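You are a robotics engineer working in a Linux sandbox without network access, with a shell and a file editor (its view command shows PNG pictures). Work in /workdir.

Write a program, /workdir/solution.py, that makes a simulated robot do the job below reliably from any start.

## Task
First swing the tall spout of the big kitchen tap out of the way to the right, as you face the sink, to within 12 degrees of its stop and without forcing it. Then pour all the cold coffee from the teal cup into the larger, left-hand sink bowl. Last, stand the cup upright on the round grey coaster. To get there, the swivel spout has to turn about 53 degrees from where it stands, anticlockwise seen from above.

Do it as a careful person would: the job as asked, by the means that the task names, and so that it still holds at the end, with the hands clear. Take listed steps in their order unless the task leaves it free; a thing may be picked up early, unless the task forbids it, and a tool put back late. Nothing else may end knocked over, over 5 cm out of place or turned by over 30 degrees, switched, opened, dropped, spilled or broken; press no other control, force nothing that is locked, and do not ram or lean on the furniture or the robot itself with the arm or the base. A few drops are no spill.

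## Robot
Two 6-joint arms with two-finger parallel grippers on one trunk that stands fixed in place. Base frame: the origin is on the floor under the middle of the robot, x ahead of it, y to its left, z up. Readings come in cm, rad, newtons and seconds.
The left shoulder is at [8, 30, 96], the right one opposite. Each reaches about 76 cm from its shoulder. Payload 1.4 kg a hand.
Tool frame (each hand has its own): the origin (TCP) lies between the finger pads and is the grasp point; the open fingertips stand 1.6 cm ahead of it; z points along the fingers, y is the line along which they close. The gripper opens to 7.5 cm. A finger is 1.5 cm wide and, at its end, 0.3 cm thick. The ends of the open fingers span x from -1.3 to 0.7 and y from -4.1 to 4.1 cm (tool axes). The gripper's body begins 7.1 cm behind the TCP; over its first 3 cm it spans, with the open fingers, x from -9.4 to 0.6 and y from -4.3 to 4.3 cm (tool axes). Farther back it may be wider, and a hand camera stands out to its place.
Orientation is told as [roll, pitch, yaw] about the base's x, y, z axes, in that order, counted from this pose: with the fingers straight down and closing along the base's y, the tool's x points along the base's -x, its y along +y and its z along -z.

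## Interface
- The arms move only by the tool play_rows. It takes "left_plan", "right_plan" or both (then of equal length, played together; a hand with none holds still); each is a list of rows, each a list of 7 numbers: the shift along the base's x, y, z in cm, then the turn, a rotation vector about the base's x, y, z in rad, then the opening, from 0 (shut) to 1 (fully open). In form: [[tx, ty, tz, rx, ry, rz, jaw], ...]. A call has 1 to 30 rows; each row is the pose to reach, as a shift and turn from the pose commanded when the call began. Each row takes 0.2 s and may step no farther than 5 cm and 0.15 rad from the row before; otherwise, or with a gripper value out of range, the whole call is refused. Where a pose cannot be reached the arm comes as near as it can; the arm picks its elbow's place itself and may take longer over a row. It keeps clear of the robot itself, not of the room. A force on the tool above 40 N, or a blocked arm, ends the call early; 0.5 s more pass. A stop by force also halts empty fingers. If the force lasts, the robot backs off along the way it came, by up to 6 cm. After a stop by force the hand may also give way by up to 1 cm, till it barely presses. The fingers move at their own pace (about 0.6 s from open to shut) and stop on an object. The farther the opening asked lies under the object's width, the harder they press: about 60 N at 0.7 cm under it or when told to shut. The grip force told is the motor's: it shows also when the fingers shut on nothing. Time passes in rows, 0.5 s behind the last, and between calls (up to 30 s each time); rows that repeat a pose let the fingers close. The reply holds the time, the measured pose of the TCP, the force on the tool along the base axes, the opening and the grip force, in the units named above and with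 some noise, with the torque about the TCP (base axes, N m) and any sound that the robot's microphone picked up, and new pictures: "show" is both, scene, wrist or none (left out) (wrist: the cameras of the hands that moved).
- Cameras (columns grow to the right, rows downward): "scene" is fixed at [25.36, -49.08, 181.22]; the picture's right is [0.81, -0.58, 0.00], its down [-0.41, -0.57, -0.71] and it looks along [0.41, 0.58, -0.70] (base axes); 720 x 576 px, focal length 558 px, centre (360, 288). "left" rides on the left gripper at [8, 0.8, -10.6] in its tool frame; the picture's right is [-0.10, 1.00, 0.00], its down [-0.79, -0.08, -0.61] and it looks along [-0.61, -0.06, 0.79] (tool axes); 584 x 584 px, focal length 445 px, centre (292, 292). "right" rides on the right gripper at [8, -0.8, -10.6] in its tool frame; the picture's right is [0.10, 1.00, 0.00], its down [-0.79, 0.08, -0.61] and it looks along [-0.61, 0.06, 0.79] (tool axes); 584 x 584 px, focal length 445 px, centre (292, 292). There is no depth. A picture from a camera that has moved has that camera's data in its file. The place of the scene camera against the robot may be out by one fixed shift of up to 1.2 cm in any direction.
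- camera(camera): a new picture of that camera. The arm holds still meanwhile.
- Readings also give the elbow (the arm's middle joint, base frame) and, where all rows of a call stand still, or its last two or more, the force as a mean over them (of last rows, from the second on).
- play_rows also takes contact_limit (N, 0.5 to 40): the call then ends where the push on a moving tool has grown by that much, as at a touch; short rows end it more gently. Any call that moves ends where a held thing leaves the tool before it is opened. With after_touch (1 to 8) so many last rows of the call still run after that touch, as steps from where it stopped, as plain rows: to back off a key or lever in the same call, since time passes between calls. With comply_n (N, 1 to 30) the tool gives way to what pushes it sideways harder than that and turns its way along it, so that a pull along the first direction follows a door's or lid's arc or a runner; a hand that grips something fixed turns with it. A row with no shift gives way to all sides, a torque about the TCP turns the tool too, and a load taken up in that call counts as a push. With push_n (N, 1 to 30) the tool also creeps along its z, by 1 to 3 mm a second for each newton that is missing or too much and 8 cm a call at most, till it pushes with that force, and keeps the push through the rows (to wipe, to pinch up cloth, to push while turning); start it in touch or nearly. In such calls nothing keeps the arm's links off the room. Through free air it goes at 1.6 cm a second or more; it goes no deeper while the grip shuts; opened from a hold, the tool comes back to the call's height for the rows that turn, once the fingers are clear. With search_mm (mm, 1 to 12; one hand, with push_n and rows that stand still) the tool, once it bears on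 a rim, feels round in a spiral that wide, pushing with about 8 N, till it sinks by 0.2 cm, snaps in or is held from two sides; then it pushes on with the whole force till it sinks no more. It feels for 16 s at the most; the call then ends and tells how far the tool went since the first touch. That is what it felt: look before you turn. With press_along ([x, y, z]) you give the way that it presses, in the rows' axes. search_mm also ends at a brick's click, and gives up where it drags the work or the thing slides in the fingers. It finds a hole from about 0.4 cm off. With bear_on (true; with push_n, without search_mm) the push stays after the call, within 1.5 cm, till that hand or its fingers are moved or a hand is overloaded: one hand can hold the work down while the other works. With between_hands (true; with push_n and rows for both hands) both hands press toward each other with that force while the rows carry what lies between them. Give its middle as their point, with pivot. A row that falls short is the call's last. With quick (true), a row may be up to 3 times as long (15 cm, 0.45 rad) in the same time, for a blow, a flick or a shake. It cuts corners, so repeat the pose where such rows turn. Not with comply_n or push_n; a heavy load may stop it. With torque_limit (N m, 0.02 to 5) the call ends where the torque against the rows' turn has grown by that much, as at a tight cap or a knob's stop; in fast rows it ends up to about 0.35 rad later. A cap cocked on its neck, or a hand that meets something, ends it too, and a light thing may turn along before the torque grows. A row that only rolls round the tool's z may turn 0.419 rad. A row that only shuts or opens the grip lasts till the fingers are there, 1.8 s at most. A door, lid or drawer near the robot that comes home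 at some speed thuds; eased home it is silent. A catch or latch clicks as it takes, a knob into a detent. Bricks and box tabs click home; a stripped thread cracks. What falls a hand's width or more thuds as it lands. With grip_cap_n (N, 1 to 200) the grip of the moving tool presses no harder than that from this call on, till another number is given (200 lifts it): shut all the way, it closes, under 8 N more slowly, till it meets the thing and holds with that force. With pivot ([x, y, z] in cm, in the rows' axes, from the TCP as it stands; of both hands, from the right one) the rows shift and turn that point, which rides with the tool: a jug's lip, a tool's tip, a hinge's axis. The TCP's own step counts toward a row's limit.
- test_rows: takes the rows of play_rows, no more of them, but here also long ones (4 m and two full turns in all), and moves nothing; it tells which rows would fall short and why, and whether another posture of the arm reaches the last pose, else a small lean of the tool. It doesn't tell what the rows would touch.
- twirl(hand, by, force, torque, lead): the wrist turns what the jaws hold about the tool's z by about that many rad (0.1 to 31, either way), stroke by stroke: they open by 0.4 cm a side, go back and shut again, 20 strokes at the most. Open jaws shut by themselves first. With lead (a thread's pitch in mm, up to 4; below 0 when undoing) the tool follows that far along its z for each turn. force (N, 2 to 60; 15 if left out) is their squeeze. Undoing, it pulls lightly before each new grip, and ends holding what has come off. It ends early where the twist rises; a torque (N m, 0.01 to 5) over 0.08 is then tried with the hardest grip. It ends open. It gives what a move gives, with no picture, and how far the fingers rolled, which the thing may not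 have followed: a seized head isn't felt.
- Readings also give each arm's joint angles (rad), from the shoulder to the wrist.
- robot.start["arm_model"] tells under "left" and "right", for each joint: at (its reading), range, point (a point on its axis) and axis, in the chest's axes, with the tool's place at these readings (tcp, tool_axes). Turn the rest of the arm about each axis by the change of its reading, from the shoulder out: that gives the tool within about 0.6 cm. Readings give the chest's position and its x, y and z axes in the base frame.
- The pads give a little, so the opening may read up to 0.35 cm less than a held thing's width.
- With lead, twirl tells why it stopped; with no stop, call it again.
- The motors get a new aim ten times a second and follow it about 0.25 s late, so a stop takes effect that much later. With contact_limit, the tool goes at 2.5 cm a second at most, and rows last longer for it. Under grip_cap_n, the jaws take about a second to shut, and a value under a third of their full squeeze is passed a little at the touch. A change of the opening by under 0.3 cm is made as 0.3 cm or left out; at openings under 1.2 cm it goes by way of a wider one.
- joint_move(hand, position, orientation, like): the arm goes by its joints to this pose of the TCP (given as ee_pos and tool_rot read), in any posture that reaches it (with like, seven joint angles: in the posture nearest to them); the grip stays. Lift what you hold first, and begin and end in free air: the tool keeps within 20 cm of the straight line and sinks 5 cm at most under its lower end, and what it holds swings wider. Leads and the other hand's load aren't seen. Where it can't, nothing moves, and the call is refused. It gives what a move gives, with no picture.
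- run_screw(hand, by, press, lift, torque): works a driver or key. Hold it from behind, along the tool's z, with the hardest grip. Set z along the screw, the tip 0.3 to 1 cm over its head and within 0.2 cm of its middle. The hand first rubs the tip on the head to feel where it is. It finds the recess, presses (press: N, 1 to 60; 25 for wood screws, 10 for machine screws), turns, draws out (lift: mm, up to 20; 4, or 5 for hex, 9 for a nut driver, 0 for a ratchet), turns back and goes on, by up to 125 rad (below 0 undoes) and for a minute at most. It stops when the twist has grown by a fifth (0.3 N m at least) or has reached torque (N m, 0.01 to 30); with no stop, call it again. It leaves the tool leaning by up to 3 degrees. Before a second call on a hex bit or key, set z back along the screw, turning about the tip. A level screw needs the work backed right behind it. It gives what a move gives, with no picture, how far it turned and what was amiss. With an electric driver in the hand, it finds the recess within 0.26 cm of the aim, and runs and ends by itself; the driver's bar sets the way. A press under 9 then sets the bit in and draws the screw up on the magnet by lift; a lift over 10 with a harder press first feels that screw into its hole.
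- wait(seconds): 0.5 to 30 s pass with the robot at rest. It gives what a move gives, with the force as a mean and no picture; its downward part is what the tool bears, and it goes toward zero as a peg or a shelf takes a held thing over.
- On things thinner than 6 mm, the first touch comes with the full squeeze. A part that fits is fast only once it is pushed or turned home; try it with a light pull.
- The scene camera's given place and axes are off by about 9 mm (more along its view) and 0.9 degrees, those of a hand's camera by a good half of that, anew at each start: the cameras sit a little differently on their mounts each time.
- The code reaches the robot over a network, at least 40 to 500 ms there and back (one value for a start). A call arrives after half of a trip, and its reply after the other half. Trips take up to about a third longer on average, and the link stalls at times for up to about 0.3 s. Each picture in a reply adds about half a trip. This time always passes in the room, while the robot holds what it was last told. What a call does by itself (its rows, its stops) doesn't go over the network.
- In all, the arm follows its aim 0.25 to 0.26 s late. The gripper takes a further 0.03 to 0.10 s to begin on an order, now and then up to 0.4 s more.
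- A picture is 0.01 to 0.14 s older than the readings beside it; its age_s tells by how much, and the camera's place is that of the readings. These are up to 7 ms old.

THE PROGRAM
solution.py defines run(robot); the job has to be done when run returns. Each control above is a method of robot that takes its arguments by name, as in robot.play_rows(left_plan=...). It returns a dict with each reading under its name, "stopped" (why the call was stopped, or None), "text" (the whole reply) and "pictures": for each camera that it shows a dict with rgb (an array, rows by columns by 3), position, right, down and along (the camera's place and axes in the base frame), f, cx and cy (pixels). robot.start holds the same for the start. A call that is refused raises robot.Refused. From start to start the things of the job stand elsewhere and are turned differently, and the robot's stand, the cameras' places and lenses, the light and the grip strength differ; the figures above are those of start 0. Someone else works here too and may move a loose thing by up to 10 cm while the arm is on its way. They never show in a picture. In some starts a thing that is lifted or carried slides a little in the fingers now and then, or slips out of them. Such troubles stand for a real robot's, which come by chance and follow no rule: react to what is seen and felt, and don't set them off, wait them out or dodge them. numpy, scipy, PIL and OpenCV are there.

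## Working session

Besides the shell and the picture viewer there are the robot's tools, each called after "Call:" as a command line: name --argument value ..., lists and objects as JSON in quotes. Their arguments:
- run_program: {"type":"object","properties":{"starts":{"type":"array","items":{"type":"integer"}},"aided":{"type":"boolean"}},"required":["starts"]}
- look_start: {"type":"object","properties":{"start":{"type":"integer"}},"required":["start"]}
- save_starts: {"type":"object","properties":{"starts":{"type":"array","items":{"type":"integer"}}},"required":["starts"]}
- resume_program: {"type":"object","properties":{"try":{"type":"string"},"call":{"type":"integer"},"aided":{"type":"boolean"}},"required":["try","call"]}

Start 0 reads:
time: 0.0
left_ee_pos: [30.62, 30.21, 88.47]
left_tool_rot: [0.005, -0.003, 0.0]
left_contact_force: [-0.6, 0.5, 0.0]
left_torque: [0.05, 0.03, 0.02]
left_gripper_width: 7.5
left_grip_force: 0.1
left_joint angles: [-0.003, 0.138, 0.0, 2.065, 0.935, 1.576, -0.005]
left_elbow: [11.61, 29.99, 122.2]
right_ee_pos: [30.39, -30.0, 88.44]
right_tool_rot: [0.007, 0.007, -0.002]
right_contact_force: [-0.1, -0.9, -0.4]
right_torque: [0.0, -0.01, 0.01]
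right_gripper_width: 7.5
right_grip_force: 0.0
right_joint angles: [-0.003, 0.138, 0.0, 2.068, 0.942, 1.564, -0.003]
right_elbow: [11.59, -30.0, 122.11]
chest position: [0.01, 0.01, 95.98]
chest axes: [[1.0, 0.0, 0.0], [0.0, 1.0, 0.0], [0.0, 0.0, 1.0]]
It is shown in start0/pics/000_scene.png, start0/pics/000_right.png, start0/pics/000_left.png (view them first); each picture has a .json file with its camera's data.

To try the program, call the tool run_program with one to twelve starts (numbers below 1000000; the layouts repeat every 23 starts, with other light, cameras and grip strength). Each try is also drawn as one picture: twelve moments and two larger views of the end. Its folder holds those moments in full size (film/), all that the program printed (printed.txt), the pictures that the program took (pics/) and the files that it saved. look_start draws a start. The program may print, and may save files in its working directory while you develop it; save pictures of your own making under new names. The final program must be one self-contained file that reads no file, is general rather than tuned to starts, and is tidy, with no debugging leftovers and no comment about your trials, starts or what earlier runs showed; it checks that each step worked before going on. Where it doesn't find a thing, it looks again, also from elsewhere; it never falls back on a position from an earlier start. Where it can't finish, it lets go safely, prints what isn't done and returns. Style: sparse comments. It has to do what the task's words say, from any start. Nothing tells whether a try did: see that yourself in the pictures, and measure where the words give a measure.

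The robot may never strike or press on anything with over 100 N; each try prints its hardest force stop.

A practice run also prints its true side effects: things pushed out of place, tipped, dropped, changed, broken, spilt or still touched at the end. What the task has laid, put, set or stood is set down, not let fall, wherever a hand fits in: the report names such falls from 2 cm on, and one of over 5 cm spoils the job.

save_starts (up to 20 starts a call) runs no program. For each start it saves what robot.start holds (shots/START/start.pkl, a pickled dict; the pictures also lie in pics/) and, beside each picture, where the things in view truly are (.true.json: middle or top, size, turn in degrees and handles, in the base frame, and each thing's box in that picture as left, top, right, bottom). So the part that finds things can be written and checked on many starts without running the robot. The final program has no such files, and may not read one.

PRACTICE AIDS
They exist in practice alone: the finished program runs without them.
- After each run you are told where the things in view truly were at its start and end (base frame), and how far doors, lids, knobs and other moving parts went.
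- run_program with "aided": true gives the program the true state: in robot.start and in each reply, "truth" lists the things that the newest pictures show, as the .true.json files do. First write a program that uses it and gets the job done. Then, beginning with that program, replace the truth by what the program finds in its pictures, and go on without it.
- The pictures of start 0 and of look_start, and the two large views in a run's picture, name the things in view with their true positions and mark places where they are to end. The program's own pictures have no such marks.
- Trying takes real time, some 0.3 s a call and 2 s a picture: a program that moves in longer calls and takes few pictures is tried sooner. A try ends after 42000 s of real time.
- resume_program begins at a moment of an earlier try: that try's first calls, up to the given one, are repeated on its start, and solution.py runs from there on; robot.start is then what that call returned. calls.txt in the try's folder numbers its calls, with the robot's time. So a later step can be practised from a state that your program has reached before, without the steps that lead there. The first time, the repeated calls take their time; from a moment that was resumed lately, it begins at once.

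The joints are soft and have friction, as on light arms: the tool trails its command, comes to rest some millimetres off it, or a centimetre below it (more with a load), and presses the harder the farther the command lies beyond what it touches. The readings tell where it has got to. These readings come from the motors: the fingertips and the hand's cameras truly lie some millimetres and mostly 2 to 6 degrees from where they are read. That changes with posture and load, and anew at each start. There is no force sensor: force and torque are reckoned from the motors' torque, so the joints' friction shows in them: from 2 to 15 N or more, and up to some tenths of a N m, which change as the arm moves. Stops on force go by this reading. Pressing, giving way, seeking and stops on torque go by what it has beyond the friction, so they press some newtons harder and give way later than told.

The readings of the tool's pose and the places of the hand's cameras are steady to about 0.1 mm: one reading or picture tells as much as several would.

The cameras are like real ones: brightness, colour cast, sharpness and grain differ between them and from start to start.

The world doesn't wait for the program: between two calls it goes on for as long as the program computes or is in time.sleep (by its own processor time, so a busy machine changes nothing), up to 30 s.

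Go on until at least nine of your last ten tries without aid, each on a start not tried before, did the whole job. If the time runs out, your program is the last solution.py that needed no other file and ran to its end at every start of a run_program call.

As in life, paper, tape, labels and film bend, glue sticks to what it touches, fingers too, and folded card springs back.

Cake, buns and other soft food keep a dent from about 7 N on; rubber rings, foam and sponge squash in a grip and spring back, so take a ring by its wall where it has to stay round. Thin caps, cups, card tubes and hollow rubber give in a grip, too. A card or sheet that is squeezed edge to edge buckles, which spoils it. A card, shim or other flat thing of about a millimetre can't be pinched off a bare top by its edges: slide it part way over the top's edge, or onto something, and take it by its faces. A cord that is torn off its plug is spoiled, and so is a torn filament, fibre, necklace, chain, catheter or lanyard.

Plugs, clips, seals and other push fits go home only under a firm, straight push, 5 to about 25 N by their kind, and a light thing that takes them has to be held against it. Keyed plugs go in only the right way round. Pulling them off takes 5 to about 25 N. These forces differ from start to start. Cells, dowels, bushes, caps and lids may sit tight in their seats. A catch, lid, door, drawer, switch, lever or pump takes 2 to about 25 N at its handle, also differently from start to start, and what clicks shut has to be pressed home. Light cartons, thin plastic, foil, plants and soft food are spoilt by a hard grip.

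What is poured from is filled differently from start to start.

```bash
cd /workdir; ls -laR . | head -50; cat start0/pics/*.json; nproc; python3 -V; pip list 2>/dev/null
```

```text
.:
total 16
drwxr-xr-x  4 agent agent 4096 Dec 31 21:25 .
drwxr-xr-x 22 root  root  4096 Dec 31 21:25 ..
drwxr-xr-x  2 agent agent 4096 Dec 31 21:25 pics
drwxr-xr-x  3 agent agent 4096 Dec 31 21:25 start0

./pics:
total 8
drwxr-xr-x 2 agent agent 4096 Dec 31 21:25 .
drwxr-xr-x 4 agent agent 4096 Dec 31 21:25 ..

./start0:
total 12
drwxr-xr-x 3 agent agent 4096 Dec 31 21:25 .
drwxr-xr-x 4 agent agent 4096 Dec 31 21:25 ..
drwxr-xr-x 2 agent agent 4096 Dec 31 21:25 pics

./start0/pics:
total 1528
drwxr-xr-x 2 agent agent   4096 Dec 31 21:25 .
drwxr-xr-x 3 agent agent   4096 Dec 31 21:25 ..
-rw-r--r-- 1 agent agent    194 Jan  1  1970 000_left.json
-rw-r--r-- 1 agent agent 460717 Jan  1  1970 000_left.png
-rw-r--r-- 1 agent agent    195 Jan  1  1970 000_right.json
-rw-r--r-- 1 agent agent 417254 Jan  1  1970 000_right.png
-rw-r--r-- 1 agent agent    197 Jan  1  1970 000_scene.json
-rw-r--r-- 1 agent agent 659582 Jan  1  1970 000_scene.png
{"position": [22.56, 30.95, 99.1], "right": [0.0988, 0.9951, 0.0053], "down": [0.784, -0.0811, 0.6155], "along": [0.6129, -0.0567, -0.7882], "f": 444.9, "cx": 292.0, "cy": 292.0, "age_s": 0.048}{"position": [22.51, -30.85, 99.16], "right": [-0.0953, 0.9954, 0.0073], "down": [0.791, 0.0713, 0.6077], "along": [0.6044, 0.0637, -0.7941], "f": 444.9, "cx": 292.0, "cy": 292.0, "age_s": 0.014}{"position": [25.36, -49.08, 181.22], "right": [0.8115, -0.5844, 0.0], "down": [-0.4118, -0.5719, -0.7094], "along": [0.4146, 0.5757, -0.7048], "f": 557.5, "cx": 360.0, "cy": 288.0, "age_s": 0.029}2
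Python 3.13.15
```

View /workdir/start0/pics/000_scene.png

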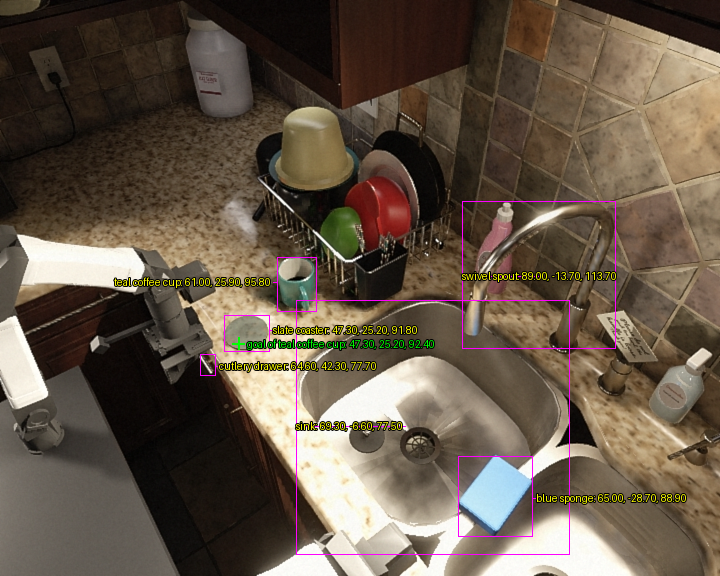

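View /workdir/start0/pics/000_right.png

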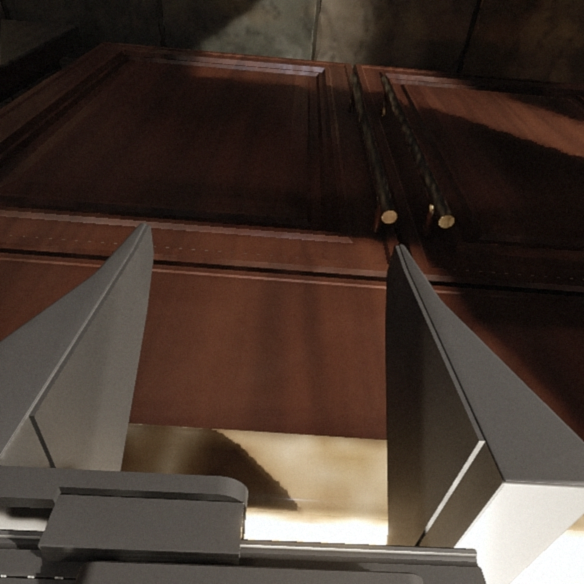

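View /workdir/start0/pics/000_left.png

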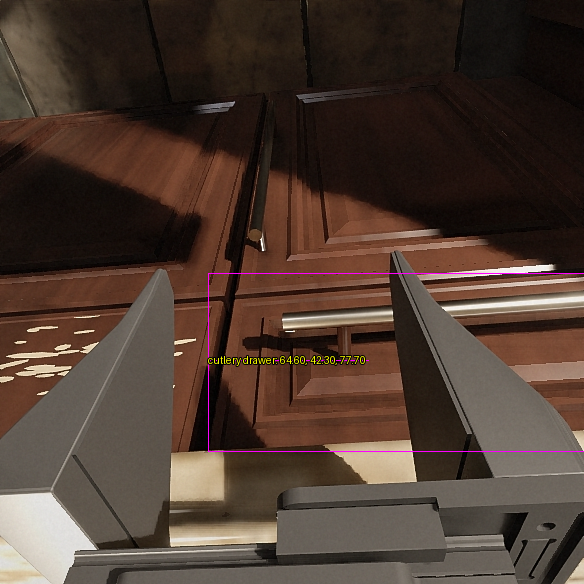

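Call:
save_starts --starts '[0,1,2,3,4,5,6,7,8,9,10,11,12,13,14,15,16,17,18,19]'

```text
shots/0: start.pkl, pics/000_scene.true.json, pics/000_right.true.json, pics/000_left.true.json
shots/1: start.pkl, pics/000_scene.true.json, pics/000_right.true.json, pics/000_left.true.json
shots/2: start.pkl, pics/000_scene.true.json, pics/000_right.true.json, pics/000_left.true.json
shots/3: start.pkl, pics/000_scene.true.json, pics/000_right.true.json, pics/000_left.true.json
shots/4: start.pkl, pics/000_scene.true.json, pics/000_right.true.json, pics/000_left.true.json
shots/5: start.pkl, pics/000_scene.true.json, pics/000_right.true.json, pics/000_left.true.json
shots/6: start.pkl, pics/000_scene.true.json, pics/000_right.true.json, pics/000_left.true.json
shots/7: start.pkl, pics/000_scene.true.json, pics/000_right.true.json, pics/000_left.true.json
shots/8: start.pkl, pics/000_scene.true.json, pics/000_right.true.json, pics/000_left.true.json
shots/9: start.pkl, pics/000_scene.true.json, pics/000_right.true.json, pics/000_left.true.json
start 10: the simulator could not run this start; take another
shots/11: start.pkl, pics/000_scene.true.json, pics/000_right.true.json, pics/000_left.true.json
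shots/12: start.pkl, pics/000_scene.true.json, pics/000_right.true.json, pics/000_left.true.json
shots/13: start.pkl, pics/000_scene.true.json, pics/000_right.true.json, pics/000_left.true.json
shots/14: start.pkl, pics/000_scene.true.json, pics/000_right.true.json, pics/000_left.true.json
shots/15: start.pkl, pics/000_scene.true.json, pics/000_right.true.json, pics/000_left.true.json
shots/16: start.pkl, pics/000_scene.true.json, pics/000_right.true.json, pics/000_left.true.json
shots/17: start.pkl, pics/000_scene.true.json, pics/000_right.true.json, pics/000_left.true.json
shots/18: start.pkl, pics/000_scene.true.json, pics/000_right.true.json, pics/000_left.true.json
shots/19: start.pkl, pics/000_scene.true.json, pics/000_right.true.json, pics/000_left.true.json
```

Call:
save_starts --starts '[20,21,22,23,24,25,26,27,28,29,30,31,32,33,34,35,36,37,38,39]'

```text
shots/20: start.pkl, pics/000_scene.true.json, pics/000_right.true.json, pics/000_left.true.json
shots/21: start.pkl, pics/000_scene.true.json, pics/000_right.true.json, pics/000_left.true.json
shots/22: start.pkl, pics/000_scene.true.json, pics/000_right.true.json, pics/000_left.true.json
shots/23: start.pkl, pics/000_scene.true.json, pics/000_right.true.json, pics/000_left.true.json
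shots/24: start.pkl, pics/000_scene.true.json, pics/000_right.true.json, pics/000_left.true.json
shots/25: start.pkl, pics/000_scene.true.json, pics/000_right.true.json, pics/000_left.true.json
shots/26: start.pkl, pics/000_scene.true.json, pics/000_right.true.json, pics/000_left.true.json
shots/27: start.pkl, pics/000_scene.true.json, pics/000_right.true.json, pics/000_left.true.json
shots/28: start.pkl, pics/000_scene.true.json, pics/000_right.true.json, pics/000_left.true.json
shots/29: start.pkl, pics/000_scene.true.json, pics/000_right.true.json, pics/000_left.true.json
shots/30: start.pkl, pics/000_scene.true.json, pics/000_right.true.json, pics/000_left.true.json
shots/31: start.pkl, pics/000_scene.true.json, pics/000_right.true.json, pics/000_left.true.json
shots/32: start.pkl, pics/000_scene.true.json, pics/000_right.true.json, pics/000_left.true.json
start 33: the simulator could not run this start; take another
shots/34: start.pkl, pics/000_scene.true.json, pics/000_right.true.json, pics/000_left.true.json
shots/35: start.pkl, pics/000_scene.true.json, pics/000_right.true.json, pics/000_left.true.json
shots/36: start.pkl, pics/000_scene.true.json, pics/000_right.true.json, pics/000_left.true.json
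shots/37: start.pkl, pics/000_scene.true.json, pics/000_right.true.json, pics/000_left.true.json
shots/38: start.pkl, pics/000_scene.true.json, pics/000_right.true.json, pics/000_left.true.json
shots/39: start.pkl, pics/000_scene.true.json, pics/000_right.true.json, pics/000_left.true.json
```

```bash
cd /workdir; ls . shots shots/0 shots/0/pics; cat shots/0/pics/000_scene.true.json; echo; python3 -c "
import pickle
d=pickle.load(open('shots/0/start.pkl','rb'))
for k,v in d.items():
    if k=='pictures':
        for c,p in v.items(): print(c,{a:(b.shape if a=='rgb' else b) for a,b in p.items()})
    else: print(k,':',v)
"; python3 -c "
import numpy,scipy,cv2,PIL
print(numpy.__version__,scipy.__version__,cv2.__version__,PIL.__version__)"; python3 -c "import matplotlib" ; free -g
```

```text
.:
pics
shots
start0

shots:
0
1
11
12
13
14
15
16
17
18
19
2
20
21
22
23
24
25
26
27
28
29
3
30
31
32
34
35
36
37
38
39
4
5
6
7
8
9

shots/0:
pics
start.pkl

shots/0/pics:
000_left.json
000_left.png
000_left.true.json
000_right.json
000_right.png
000_right.true.json
000_scene.json
000_scene.png
000_scene.true.json
{"time_s": 0.0, "things": [{"name": "swivel spout", "centre": [89.0, -13.7, 113.7], "handles": [[73.4, -10.6, 113.0]], "moves": "turns", "axis": [0.0, 0.0, 1.0], "pivot": [97.5, -15.3, 91.5], "now": -35.0, "shut_open": [-49.0, 21.0], "box": [462, 201, 615, 348]}, {"name": "teal coffee cup", "centre": [61.0, 25.9, 95.8], "size": [11.0, 7.4, 8.5], "yaw": -105.0, "tilt": 0, "foot_top_z": [91.5, 100.0], "handles": [[59.8, 21.2, 96.0]], "box": [277, 257, 316, 311]}, {"name": "sink", "centre": [69.3, -6.6, 77.5], "size": [42.3, 43.8, 20.0], "yaw": -90.0, "tilt": 0, "foot_top_z": [67.5, 87.5], "box": [296, 300, 569, 554]}, {"name": "slate coaster", "centre": [47.3, 25.2, 91.8], "size":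 [9.0, 9.0, 0.6], "yaw": 102.0, "tilt": 0, "foot_top_z": [91.5, 92.1], "box": [224, 315, 269, 351]}, {"name": "blue sponge", "centre": [65.0, -28.7, 88.9], "corners": [[71.2, -31.0, 89.1], [69.7, -24.1, 89.0], [58.8, -26.4, 88.7], [60.3, -33.3, 88.8]], "top_z": 90.3, "box": [458, 456, 532, 536]}, {"name": "cutlery drawer", "centre": [64.6, 42.3, 77.7], "handles": [[39.1, 42.3, 79.8]], "moves": "slides", "axis": [-1.0, 0.0, 0.0], "now": 0.0, "shut_open": [0.0, 44.5], "box": [200, 354, 215, 375]}]}
stopped : None
text : time: 0.0
left_ee_pos: [30.62, 30.21, 88.47]
left_tool_rot: [0.005, -0.003, 0.0]
left_contact_force: [-0.6, 0.5, 0.0]
left_torque: [0.05, 0.03, 0.02]
left_gripper_width: 7.5
left_grip_force: 0.1
left_joint angles: [-0.003, 0.138, 0.0, 2.065, 0.935, 1.576, -0.005]
left_elbow: [11.61, 29.99, 122.2]
right_ee_pos: [30.39, -30.0, 88.44]
right_tool_rot: [0.007, 0.007, -0.002]
right_contact_force: [-0.1, -0.9, -0.4]
right_torque: [0.0, -0.01, 0.01]
right_gripper_width: 7.5
right_grip_force: 0.0
right_joint angles: [-0.003, 0.138, 0.0, 2.068, 0.942, 1.564, -0.003]
right_elbow: [11.59, -30.0, 122.11]
chest position: [0.01, 0.01, 95.98]
chest axes: [[1.0, 0.0, 0.0], [0.0, 1.0, 0.0], [0.0, 0.0, 1.0]]
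time : 0.0
left_ee_pos : [30.62, 30.21, 88.47]
left_tool_rot : [0.005, -0.003, 0.0]
left_contact_force : [-0.6, 0.5, 0.0]
left_torque : [0.05, 0.03, 0.02]
left_gripper_width : 7.5
left_grip_force : 0.1
left_joint angles : [-0.003, 0.138, 0.0, 2.065, 0.935, 1.576, -0.005]
left_elbow : [11.61, 29.99, 122.2]
right_ee_pos : [30.39, -30.0, 88.44]
right_tool_rot : [0.007, 0.007, -0.002]
right_contact_force : [-0.1, -0.9, -0.4]
right_torque : [0.0, -0.01, 0.01]
right_gripper_width : 7.5
right_grip_force : 0.0
right_joint angles : [-0.003, 0.138, 0.0, 2.068, 0.942, 1.564, -0.003]
right_elbow : [11.59, -30.0, 122.11]
chest position : [0.01, 0.01, 95.98]
chest axes : [[1.0, 0.0, 0.0], [0.0, 1.0, 0.0], [0.0, 0.0, 1.0]]
scene {'position': array([ 25.36, -49.08, 181.22]), 'right': array([ 0.8115, -0.5844,  0.    ]), 'down': array([-0.4118, -0.5719, -0.7094]), 'along': array([ 0.4146,  0.5757, -0.7048]), 'f': 557.5, 'cx': 360.0, 'cy': 288.0, 'age_s': 0.029, 'rgb': (576, 720, 3)}
right {'position': array([ 22.51, -30.85,  99.16]), 'right': array([-0.0953,  0.9954,  0.0073]), 'down': array([0.791 , 0.0713, 0.6077]), 'along': array([ 0.6044,  0.0637, -0.7941]), 'f': 444.9, 'cx': 292.0, 'cy': 292.0, 'age_s': 0.014, 'rgb': (584, 584, 3)}
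left {'position': array([22.56, 30.95, 99.1 ]), 'right': array([0.0988, 0.9951, 0.0053]), 'down': array([ 0.784 , -0.0811,  0.6155]), 'along': array([ 0.6129, -0.0567, -0.7882]), 'f': 444.9, 'cx': 292.0, 'cy': 292.0, 'age_s': 0.048, 'rgb': (584, 584, 3)}
arm_model : {'left': {'at': [-0.00419, 0.13736, 0.0, 2.0649, 0.9355, 1.57638, -0.00436], 'range': [[-2.58309, 3.01942], [-1.53589, 2.05949], [0.0, 0.0], [0.03491, 3.05433], [-1.53589, 1.53589], [0.03491, 3.10669], [-2.05949, 2.05949]], 'point': [[6.0, 30.0, -4.09], [8.0, 30.01, 0.0], [8.0, 30.01, 0.0], [11.61, 30.02, 26.15], [34.93, 30.12, 16.53], [38.91, 30.14, 9.15], [34.97, 30.14, 5.6]], 'axis': [[0.0, 0.0, -1.0], [-0.0042, 1.0, 0.0], [0.0, 0.0, 0.0], [-0.0042, 1.0, 0.0], [-0.0042, 1.0, 0.0], [1.0, 0.0042, 0.0038], [-0.0038, -0.0055, 1.0]], 'slides': [False, False, False, False, False, False, False], 'tcp': [30.62, 30.21, -7.51], 'tool_axes': [[-1.0, 0.0002, -0.0038], [0.0002, 1.0, 0.0055], [0.0038, 0.0055, -1.0]]}, 'right': {'at': [-0.00419, 0.13858, 0.0, 2.06752, 0.94265, 1.56347, -0.00314], 'range': [[-2.58309, 3.01942], [-1.53589, 2.05949], [0.0, 0.0], [0.03491, 3.05433], [-1.53589, 1.53589], [0.03491, 3.10669], [-2.05949, 2.05949]], 'point': [[6.0, -30.0, -4.09], [8.0, -30.01, 0.0], [8.0, -30.01, 0.0], [11.65, -30.02, 26.15], [34.93, -30.12, 16.44], [38.83, -30.14, 9.01], [34.85, -30.1, 5.51]], 'axis': [[0.0, 0.0, 1.0], [0.0043, 1.0, 0.0], [0.0, 0.0, 0.0], [0.0043, 1.0, 0.0], [0.0043, 1.0, 0.0], [-1.0, 0.0043, 0.0072], [-0.0071, 0.0073, -0.9999]], 'slides': [False, False, False, False, False, False, False], 'tcp': [30.36, -30.0, -7.56], 'tool_axes': [[-1.0, 0.0012, 0.0071], [0.0013, 1.0, 0.0073], [-0.0071, 0.0073, -0.9999]]}}
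2.3.5 1.16.1 4.12.0 12.3.0
               total        used        free      shared  buff/cache   available
Mem:               3           0           3           0           0           3
Swap:              0           0           0Traceback (most recent call last):
  File "<string>", line 1, in <module>
    import matplotlib
ModuleNotFoundError: No module named 'matplotlib'
```

```bash
cd /workdir; cat > tab.py <<'E'
import json,glob,pickle,os,numpy as np
for s in sorted(int(x) for x in os.listdir('shots')):
    t=json.load(open(f'shots/{s}/pics/000_scene.true.json'))['things']
    d=pickle.load(open(f'shots/{s}/start.pkl','rb'))
    T={x['name']:x for x in t}
    sp=T['swivel spout'];c=T['teal coffee cup'];k=T['sink'];co=T['slate coaster']
    cam=d['pictures']['scene']
    print(s,'SP',sp['pivot'],sp['handles'],sp['now'],sp['shut_open'],'CUP',c['centre'],c['size'],c['yaw'],'SINK',k['centre'],k['yaw'],'CO',co['centre'],co['size'][0],'cam',cam['position'],cam['along'],cam['f'],[n for n in T if n not in('swivel spout','teal coffee cup','sink','slate coaster')])
E
python3 tab.py
cat > mont.py <<'E'
import sys,cv2,numpy as np,pickle
ss=[int(x) for x in sys.argv[2:]]
ims=[]
for s in ss:
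    d=pickle.load(open(f'shots/{s}/start.pkl','rb'))
    im=d['pictures']['scene']['rgb'][:,:,::-1].copy()
    cv2.putText(im,str(s),(10,30),0,1,(0,255,255),2)
    ims.append(im)
while len(ims)%3: ims.append(ims[0]*0)
cv2.imwrite(sys.argv[1],np.vstack([np.hstack(ims[i:i+3]) for i in range(0,len(ims),3)]))
E
mkdir -p v; python3 mont.py v/m1.png 0 1 2 3 4 5; python3 mont.py v/m2.png 6 7 8 9 11 12;python3 mont.py v/m3.png 13 14 15 16 17 18; python3 mont.py v/m4.png 19 20 21 22 23 24
```

```text
0 SP [97.5, -15.3, 91.5] [[73.4, -10.6, 113.0]] -35.0 [-49.0, 21.0] CUP [61.0, 25.9, 95.8] [11.0, 7.4, 8.5] -105.0 SINK [69.3, -6.6, 77.5] -90.0 CO [47.3, 25.2, 91.8] 9.0 cam [ 25.36 -49.08 181.22] [ 0.4146  0.5757 -0.7048] 557.5 ['blue sponge', 'cutlery drawer']
1 SP [87.5, -15.3, 91.5] [[63.4, -10.6, 113.0]] -35.0 [-49.0, 21.0] CUP [51.7, 27.9, 95.8] [11.0, 7.4, 8.5] -110.0 SINK [59.3, -6.6, 77.5] -90.0 CO [40.0, 20.4, 91.8] 9.0 cam [-8.0000e-02 -7.6780e+01  1.9851e+02] [ 0.4015  0.607  -0.6858] 791.3 ['blue sponge', 'sink stopper', 'cutlery drawer', 'fork', 'tap lever', 'note card', 'black crock', 'green bowl']
2 SP [87.5, -20.3, 91.5] [[63.4, -15.6, 113.0]] -35.0 [-49.0, 21.0] CUP [52.0, 17.1, 95.8] [11.0, 7.4, 8.5] -96.0 SINK [59.3, -11.6, 77.5] -90.0 CO [39.8, 15.4, 91.8] 9.0 cam [-55.71 -94.79 206.41] [ 0.626   0.5386 -0.5639] 791.3 ['blue sponge', 'sink stopper', 'fork', 'cutlery drawer', 'tap lever', 'note card', 'black crock', 'red serving spoon']
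3 SP [97.5, -15.3, 91.5] [[73.4, -10.6, 113.0]] -35.0 [-49.0, 21.0] CUP [61.1, 21.4, 95.8] [11.0, 7.4, 8.5] 64.0 SINK [69.3, -6.6, 77.5] -90.0 CO [47.7, 34.3, 91.8] 9.0 cam [ 19.58  63.03 173.09] [ 0.3592 -0.6333 -0.6855] 486.6 ['blue sponge', 'cutlery drawer']
4 SP [87.5, 9.7, 91.5] [[63.4, 14.4, 113.0]] -35.0 [-49.0, 21.0] CUP [50.8, 52.4, 95.8] [11.0, 7.4, 8.5] -16.0 SINK [59.3, 18.4, 77.5] -90.0 CO [35.6, 52.0, 91.8] 9.0 cam [ -8.5   42.72 179.28] [ 0.6261 -0.2452 -0.7402] 551.6 ['blue sponge', 'sink stopper', 'fork', 'dessert spoon', 'disposer plate', 'pink rag', 'red serving spoon']
5 SP [92.5, -15.3, 91.5] [[68.4, -10.6, 113.0]] -35.0 [-49.0, 21.0] CUP [57.8, 19.7, 95.8] [11.0, 7.4, 8.5] -85.0 SINK [64.3, -6.6, 77.5] -90.0 CO [41.5, 29.8, 91.8] 9.0 cam [ 33.52 -56.05 181.32] [ 0.2395  0.5956 -0.7668] 590.5 ['blue sponge', 'sink stopper', 'fork', 'cutlery drawer']
6 SP [92.5, -15.3, 91.5] [[68.4, -10.6, 113.0]] -35.0 [-49.0, 21.0] CUP [56.8, 23.5, 95.8] [11.0, 7.4, 8.5] -97.0 SINK [64.3, -6.6, 77.5] -90.0 CO [38.5, 28.2, 91.8] 9.0 cam [  0.97 -41.74 179.22] [ 0.5743  0.4925 -0.654 ] 544.2 ['blue sponge', 'sink stopper', 'disposer plate', 'fork', 'cutlery drawer']
7 SP [97.5, -20.3, 91.5] [[73.4, -15.6, 113.0]] -35.0 [-49.0, 21.0] CUP [61.9, 18.2, 95.8] [11.0, 7.4, 8.5] 88.0 SINK [69.3, -11.6, 77.5] -90.0 CO [48.9, 28.3, 91.8] 9.0 cam [ 38.47  63.65 175.16] [ 0.2077 -0.6797 -0.7035] 490.2 ['blue sponge', 'cutlery drawer']
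8 SP [92.5, -15.3, 91.5] [[68.4, -10.6, 113.0]] -35.0 [-49.0, 21.0] CUP [55.3, 23.6, 95.8] [11.0, 7.4, 8.5] -9.0 SINK [64.3, -6.6, 77.5] -90.0 CO [46.4, 35.3, 91.8] 9.0 cam [ 35.49  63.51 183.94] [ 0.1324 -0.6288 -0.7662] 492.6 ['blue sponge', 'sink stopper', 'fork', 'cutlery drawer']
9 SP [97.5, -20.3, 91.5] [[73.4, -15.6, 113.0]] -35.0 [-49.0, 21.0] CUP [59.5, 15.2, 95.8] [11.0, 7.4, 8.5] 175.0 SINK [69.3, -11.6, 77.5] -90.0 CO [49.7, 28.9, 91.8] 9.0 cam [ -8.09  63.89 200.34] [ 0.4546 -0.5361 -0.7113] 635.3 ['blue sponge', 'cutlery drawer']
11 SP [87.5, 9.7, 91.5] [[63.4, 14.4, 113.0]] -35.0 [-49.0, 21.0] CUP [49.2, 46.5, 95.8] [11.0, 7.4, 8.5] 63.0 SINK [59.3, 18.4, 77.5] -90.0 CO [33.4, 58.8, 91.8] 9.0 cam [-67.92  77.54 222.15] [ 0.6743 -0.3363 -0.6574] 791.3 ['blue sponge', 'sink stopper', 'fork', 'dessert spoon', 'disposer plate', 'pink rag', 'red serving spoon']
12 SP [92.5, -15.3, 91.5] [[68.4, -10.6, 113.0]] -35.0 [-49.0, 21.0] CUP [56.4, 23.2, 95.8] [11.0, 7.4, 8.5] 175.0 SINK [64.3, -6.6, 77.5] -90.0 CO [45.4, 36.3, 91.8] 9.0 cam [ 47.38 -53.03 184.53] [ 0.114   0.5992 -0.7924] 702.5 ['blue sponge', 'sink stopper', 'fork', 'cutlery drawer']
13 SP [97.5, -10.3, 91.5] [[73.4, -5.6, 113.0]] -35.0 [-49.0, 21.0] CUP [59.7, 26.0, 95.8] [11.0, 7.4, 8.5] 83.0 SINK [69.3, -1.6, 77.5] -90.0 CO [44.0, 39.9, 91.8] 9.0 cam [-11.62  79.51 197.16] [ 0.4508 -0.5889 -0.6708] 673.9 ['blue sponge', 'cutlery drawer', 'clean sign magnet', 'fork']
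14 SP [92.5, -15.3, 91.5] [[68.4, -10.6, 113.0]] -35.0 [-49.0, 21.0] CUP [56.8, 28.8, 95.8] [11.0, 7.4, 8.5] 75.0 SINK [64.3, -6.6, 77.5] -90.0 CO [38.1, 23.7, 91.8] 9.0 cam [ 36.08 -51.12 187.41] [ 0.2088  0.5845 -0.7841] 589.5 ['blue sponge', 'sink stopper', 'fork', 'cutlery drawer']
15 SP [97.5, -10.3, 91.5] [[73.4, -5.6, 113.0]] -35.0 [-49.0, 21.0] CUP [61.1, 30.9, 95.8] [11.0, 7.4, 8.5] -48.0 SINK [69.3, -1.6, 77.5] -90.0 CO [46.6, 35.0, 91.8] 9.0 cam [ 44.19 -63.26 174.18] [ 0.2397  0.7399 -0.6285] 785.0 ['blue sponge', 'cutlery drawer', 'sink stopper', 'fork']
16 SP [97.5, -15.3, 91.5] [[73.4, -10.6, 113.0]] -35.0 [-49.0, 21.0] CUP [60.8, 27.9, 95.8] [11.0, 7.4, 8.5] -150.0 SINK [69.3, -6.6, 77.5] -90.0 CO [46.5, 29.6, 91.8] 9.0 cam [ 50.58  65.25 177.08] [ 0.0792 -0.683  -0.7261] 503.5 ['blue sponge', 'cutlery drawer']
17 SP [92.5, -15.3, 91.5] [[68.4, -10.6, 113.0]] -35.0 [-49.0, 21.0] CUP [50.7, 21.5, 95.8] [11.0, 7.4, 8.5] 82.0 SINK [64.3, -6.6, 77.5] -90.0 CO [51.1, 34.8, 91.8] 9.0 cam [ 11.47  43.19 187.54] [ 0.4458 -0.4369 -0.7813] 520.0 ['blue sponge', 'sink stopper', 'fork', 'cutlery drawer']
18 SP [92.5, -20.3, 91.5] [[68.4, -15.6, 113.0]] -35.0 [-49.0, 21.0] CUP [54.9, 23.7, 95.8] [11.0, 7.4, 8.5] -157.0 SINK [64.3, -11.6, 77.5] -90.0 CO [41.5, 16.4, 91.8] 9.0 cam [ 25.41  63.74 184.71] [ 0.2038 -0.6912 -0.6934] 615.8 ['blue sponge', 'sink stopper', 'fork', 'cutlery drawer']
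19 SP [92.5, -15.3, 91.5] [[68.4, -10.6, 113.0]] -35.0 [-49.0, 21.0] CUP [57.4, 25.0, 95.8] [11.0, 7.4, 8.5] -103.0 SINK [64.3, -6.6, 77.5] -90.0 CO [38.1, 20.6, 91.8] 9.0 cam [ 28.79  53.73 187.44] [ 0.1675 -0.6132 -0.772 ] 558.6 ['blue sponge', 'sink stopper', 'cutlery drawer', 'green bowl', 'fork']
20 SP [92.5, -15.3, 91.5] [[68.4, -10.6, 113.0]] -35.0 [-49.0, 21.0] CUP [53.6, 25.6, 95.8] [11.0, 7.4, 8.5] -134.0 SINK [64.3, -6.6, 77.5] -90.0 CO [39.4, 29.2, 91.8] 9.0 cam [ 27.1  -49.77 185.72] [ 0.2949  0.5354 -0.7914] 555.6 ['blue sponge', 'sink stopper', 'disposer plate', 'fork', 'cutlery drawer']
21 SP [87.5, 9.7, 91.5] [[63.4, 14.4, 113.0]] -35.0 [-49.0, 21.0] CUP [50.2, 48.1, 95.8] [11.0, 7.4, 8.5] -24.0 SINK [59.3, 18.4, 77.5] -90.0 CO [33.1, 59.7, 91.8] 9.0 cam [ 19.5   69.02 187.8 ] [ 0.2488 -0.4844 -0.8387] 443.7 ['blue sponge', 'sink stopper', 'fork', 'dessert spoon', 'disposer plate', 'red serving spoon', 'pink rag']
22 SP [92.5, -15.3, 91.5] [[68.4, -10.6, 113.0]] -35.0 [-49.0, 21.0] CUP [56.1, 26.9, 95.8] [11.0, 7.4, 8.5] -87.0 SINK [64.3, -6.6, 77.5] -90.0 CO [41.3, 21.3, 91.8] 9.0 cam [ 15.76 -69.05 211.97] [ 0.2988  0.5466 -0.7823] 791.3 ['blue sponge', 'sink stopper', 'fork', 'cutlery drawer']
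23 SP [97.5, -15.3, 91.5] [[73.4, -10.6, 113.0]] -35.0 [-49.0, 21.0] CUP [61.0, 25.9, 95.8] [11.0, 7.4, 8.5] -105.0 SINK [69.3, -6.6, 77.5] -90.0 CO [47.3, 25.2, 91.8] 9.0 cam [ 26.39 -52.92 178.77] [ 0.4047  0.621  -0.6713] 564.7 ['blue sponge', 'cutlery drawer']
24 SP [87.5, -15.3, 91.5] [[63.4, -10.6, 113.0]] -35.0 [-49.0, 21.0] CUP [51.7, 27.9, 95.8] [11.0, 7.4, 8.5] -110.0 SINK [59.3, -6.6, 77.5] -90.0 CO [40.0, 20.4, 91.8] 9.0 cam [ 36.24 -47.94 188.04] [ 0.1846  0.5499 -0.8146] 640.4 ['blue sponge', 'sink stopper', 'cutlery drawer', 'tap lever', 'fork', 'note card', 'black crock', 'green bowl', 'counter soap pump']
25 SP [87.5, -20.3, 91.5] [[63.4, -15.6, 113.0]] -35.0 [-49.0, 21.0] CUP [52.0, 17.1, 95.8] [11.0, 7.4, 8.5] -96.0 SINK [59.3, -11.6, 77.5] -90.0 CO [39.8, 15.4, 91.8] 9.0 cam [ 18.22  72.32 174.3 ] [ 0.314  -0.7564 -0.5738] 714.1 ['blue sponge', 'sink stopper', 'fork', 'cutlery drawer', 'tap lever', 'note card', 'black crock', 'red serving spoon']
26 SP [97.5, -15.3, 91.5] [[73.4, -10.6, 113.0]] -35.0 [-49.0, 21.0] CUP [61.1, 21.4, 95.8] [11.0, 7.4, 8.5] 64.0 SINK [69.3, -6.6, 77.5] -90.0 CO [47.7, 34.3, 91.8] 9.0 cam [ -2.96  71.37 202.84] [ 0.4061 -0.5687 -0.7153] 663.9 ['blue sponge', 'cutlery drawer']
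27 SP [87.5, 9.7, 91.5] [[63.4, 14.4, 113.0]] -35.0 [-49.0, 21.0] CUP [50.8, 52.4, 95.8] [11.0, 7.4, 8.5] -16.0 SINK [59.3, 18.4, 77.5] -90.0 CO [35.6, 52.0, 91.8] 9.0 cam [-11.58  41.69 177.24] [ 0.6567 -0.2349 -0.7167] 563.3 ['blue sponge', 'sink stopper', 'fork', 'dessert spoon', 'disposer plate', 'pink rag', 'red serving spoon']
28 SP [92.5, -15.3, 91.5] [[68.4, -10.6, 113.0]] -35.0 [-49.0, 21.0] CUP [57.8, 19.7, 95.8] [11.0, 7.4, 8.5] -85.0 SINK [64.3, -6.6, 77.5] -90.0 CO [41.5, 29.8, 91.8] 9.0 cam [ 47.51  73.09 179.95] [-0.033  -0.7144 -0.699 ] 575.8 ['blue sponge', 'sink stopper', 'fork', 'cutlery drawer']
29 SP [92.5, -15.3, 91.5] [[68.4, -10.6, 113.0]] -35.0 [-49.0, 21.0] CUP [56.8, 23.5, 95.8] [11.0, 7.4, 8.5] -97.0 SINK [64.3, -6.6, 77.5] -90.0 CO [38.5, 28.2, 91.8] 9.0 cam [ 25.75 -45.3  189.01] [ 0.3026  0.4891 -0.8181] 546.3 ['blue sponge', 'sink stopper', 'disposer plate', 'fork', 'cutlery drawer']
30 SP [97.5, -20.3, 91.5] [[73.4, -15.6, 113.0]] -35.0 [-49.0, 21.0] CUP [61.9, 18.2, 95.8] [11.0, 7.4, 8.5] 88.0 SINK [69.3, -11.6, 77.5] -90.0 CO [48.9, 28.3, 91.8] 9.0 cam [ 22.66 -62.54 172.09] [ 0.3785  0.5608 -0.7364] 539.2 ['blue sponge', 'cutlery drawer']
31 SP [92.5, -15.3, 91.5] [[68.4, -10.6, 113.0]] -35.0 [-49.0, 21.0] CUP [55.3, 23.6, 95.8] [11.0, 7.4, 8.5] -9.0 SINK [64.3, -6.6, 77.5] -90.0 CO [46.4, 35.3, 91.8] 9.0 cam [ 14.65 -78.67 200.61] [ 0.3142  0.6195 -0.7194] 791.3 ['blue sponge', 'sink stopper', 'fork', 'cutlery drawer']
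32 SP [97.5, -20.3, 91.5] [[73.4, -15.6, 113.0]] -35.0 [-49.0, 21.0] CUP [59.5, 15.2, 95.8] [11.0, 7.4, 8.5] 175.0 SINK [69.3, -11.6, 77.5] -90.0 CO [49.7, 28.9, 91.8] 9.0 cam [ 44.4  -64.06 178.26] [ 0.2479  0.6564 -0.7125] 717.4 ['blue sponge', 'cutlery drawer']
34 SP [87.5, 9.7, 91.5] [[63.4, 14.4, 113.0]] -35.0 [-49.0, 21.0] CUP [49.2, 46.5, 95.8] [11.0, 7.4, 8.5] 63.0 SINK [59.3, 18.4, 77.5] -90.0 CO [33.4, 58.8, 91.8] 9.0 cam [-29.14  69.89 203.7 ] [ 0.5774 -0.3759 -0.7248] 697.8 ['blue sponge', 'sink stopper', 'fork', 'dessert spoon', 'disposer plate', 'pink rag', 'red serving spoon']
35 SP [92.5, -15.3, 91.5] [[68.4, -10.6, 113.0]] -35.0 [-49.0, 21.0] CUP [56.4, 23.2, 95.8] [11.0, 7.4, 8.5] 175.0 SINK [64.3, -6.6, 77.5] -90.0 CO [45.4, 36.3, 91.8] 9.0 cam [ 42.5   69.66 180.65] [ 0.1139 -0.6659 -0.7373] 495.9 ['blue sponge', 'sink stopper', 'fork', 'cutlery drawer']
36 SP [97.5, -10.3, 91.5] [[73.4, -5.6, 113.0]] -35.0 [-49.0, 21.0] CUP [59.7, 26.0, 95.8] [11.0, 7.4, 8.5] 83.0 SINK [69.3, -1.6, 77.5] -90.0 CO [44.0, 39.9, 91.8] 9.0 cam [ 40.25  66.01 185.05] [ 0.086  -0.6122 -0.786 ] 484.6 ['blue sponge', 'cutlery drawer', 'sink stopper', 'fork']
37 SP [92.5, -15.3, 91.5] [[68.4, -10.6, 113.0]] -35.0 [-49.0, 21.0] CUP [56.8, 28.8, 95.8] [11.0, 7.4, 8.5] 75.0 SINK [64.3, -6.6, 77.5] -90.0 CO [38.1, 23.7, 91.8] 9.0 cam [ 54.96 -72.69 164.85] [-0.0051  0.8171 -0.5765] 751.5 ['blue sponge', 'sink stopper', 'fork', 'cutlery drawer']
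38 SP [97.5, -10.3, 91.5] [[73.4, -5.6, 113.0]] -35.0 [-49.0, 21.0] CUP [61.1, 30.9, 95.8] [11.0, 7.4, 8.5] -48.0 SINK [69.3, -1.6, 77.5] -90.0 CO [46.6, 35.0, 91.8] 9.0 cam [-14.04  66.94 199.85] [ 0.5156 -0.5049 -0.6922] 691.5 ['blue sponge', 'cutlery drawer', 'clean sign magnet', 'fork']
39 SP [97.5, -15.3, 91.5] [[73.4, -10.6, 113.0]] -35.0 [-49.0, 21.0] CUP [60.8, 27.9, 95.8] [11.0, 7.4, 8.5] -150.0 SINK [69.3, -6.6, 77.5] -90.0 CO [46.5, 29.6, 91.8] 9.0 cam [ 26.49 -71.07 158.84] [ 0.3873  0.8064 -0.4469] 599.6 ['blue sponge', 'cutlery drawer']
```

View /workdir/v/m1.png

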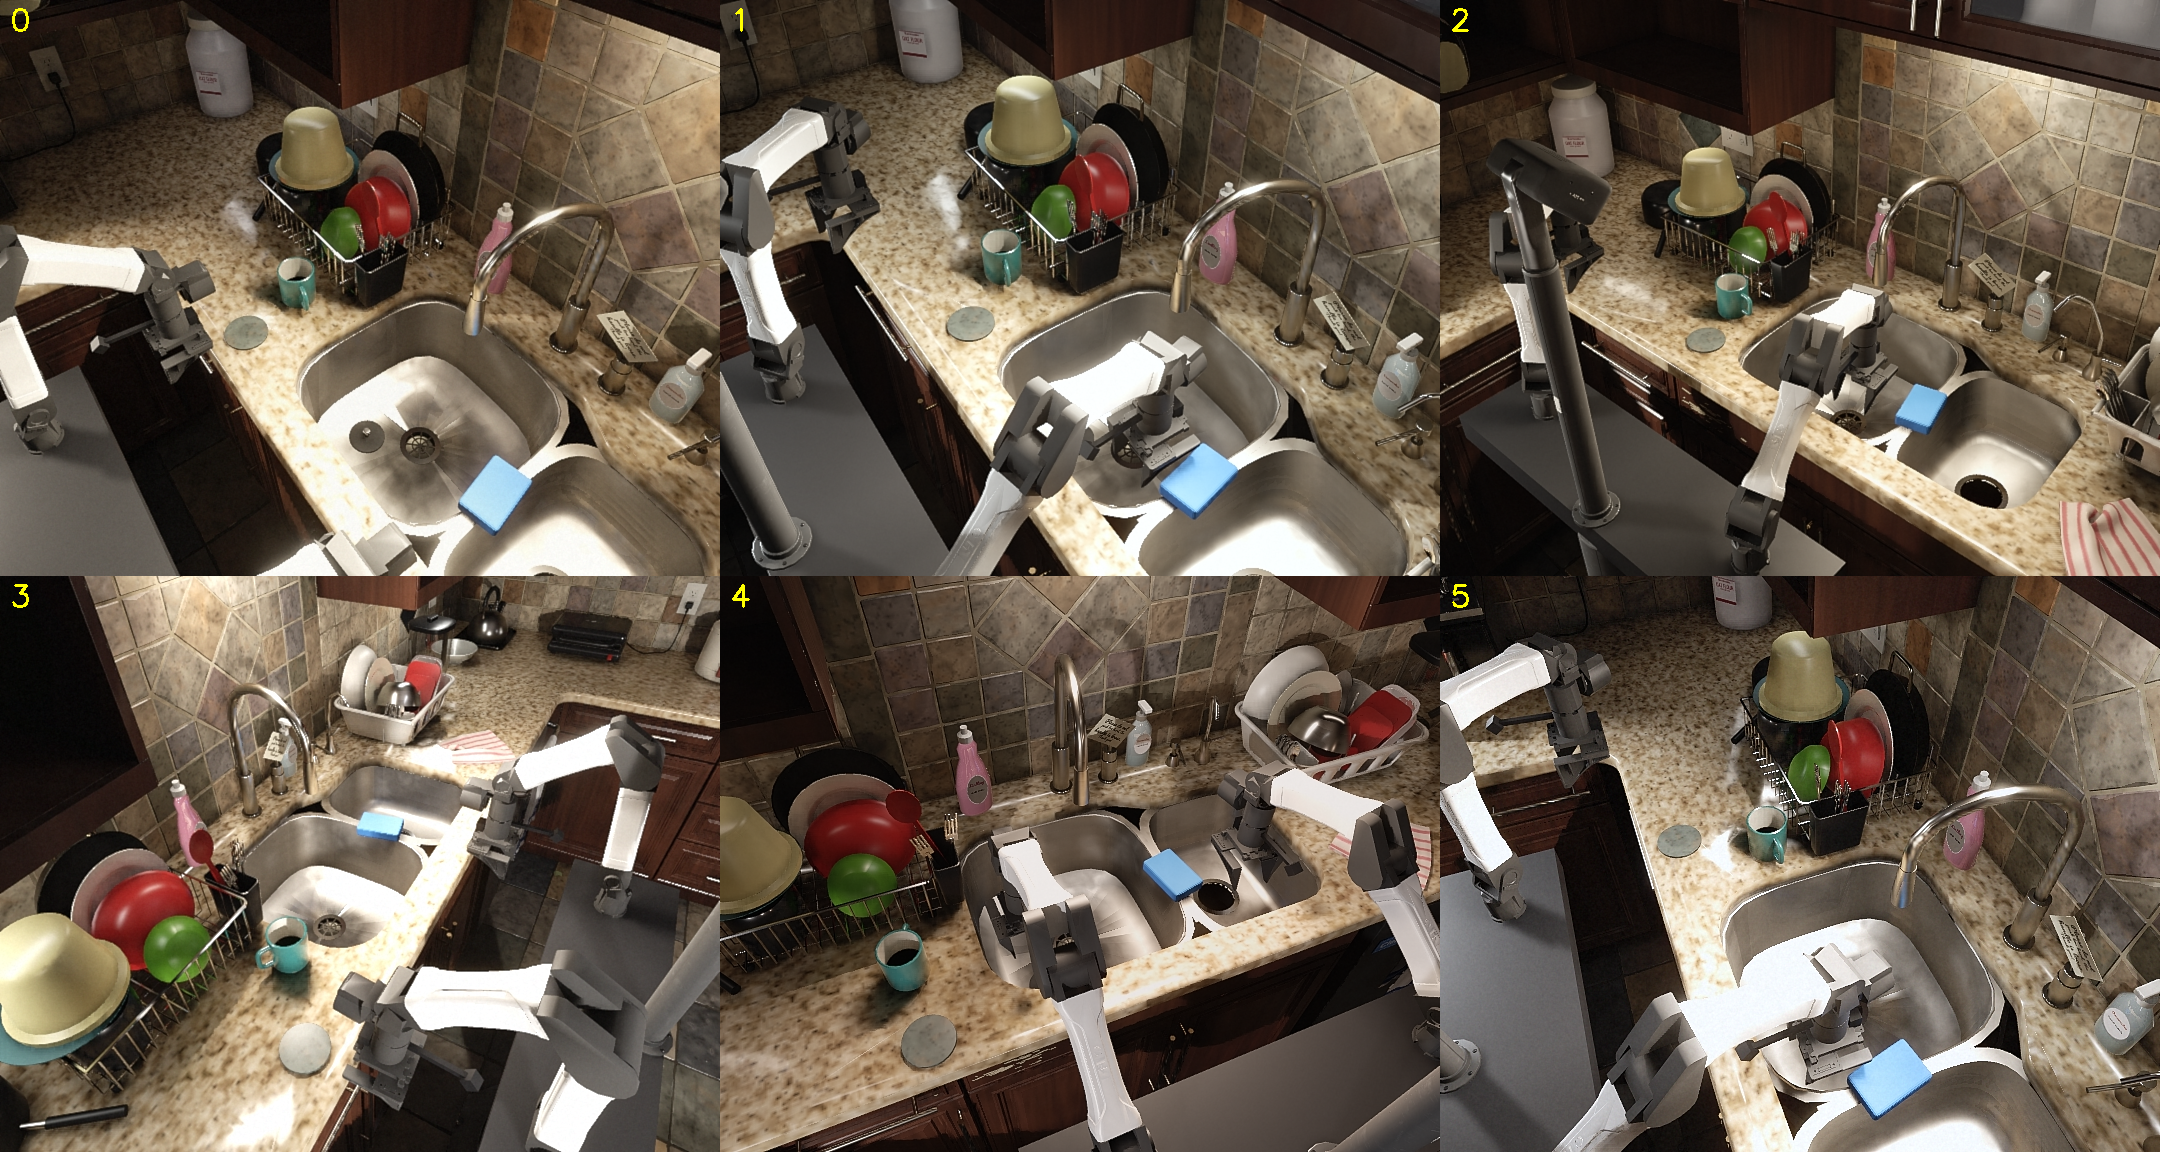

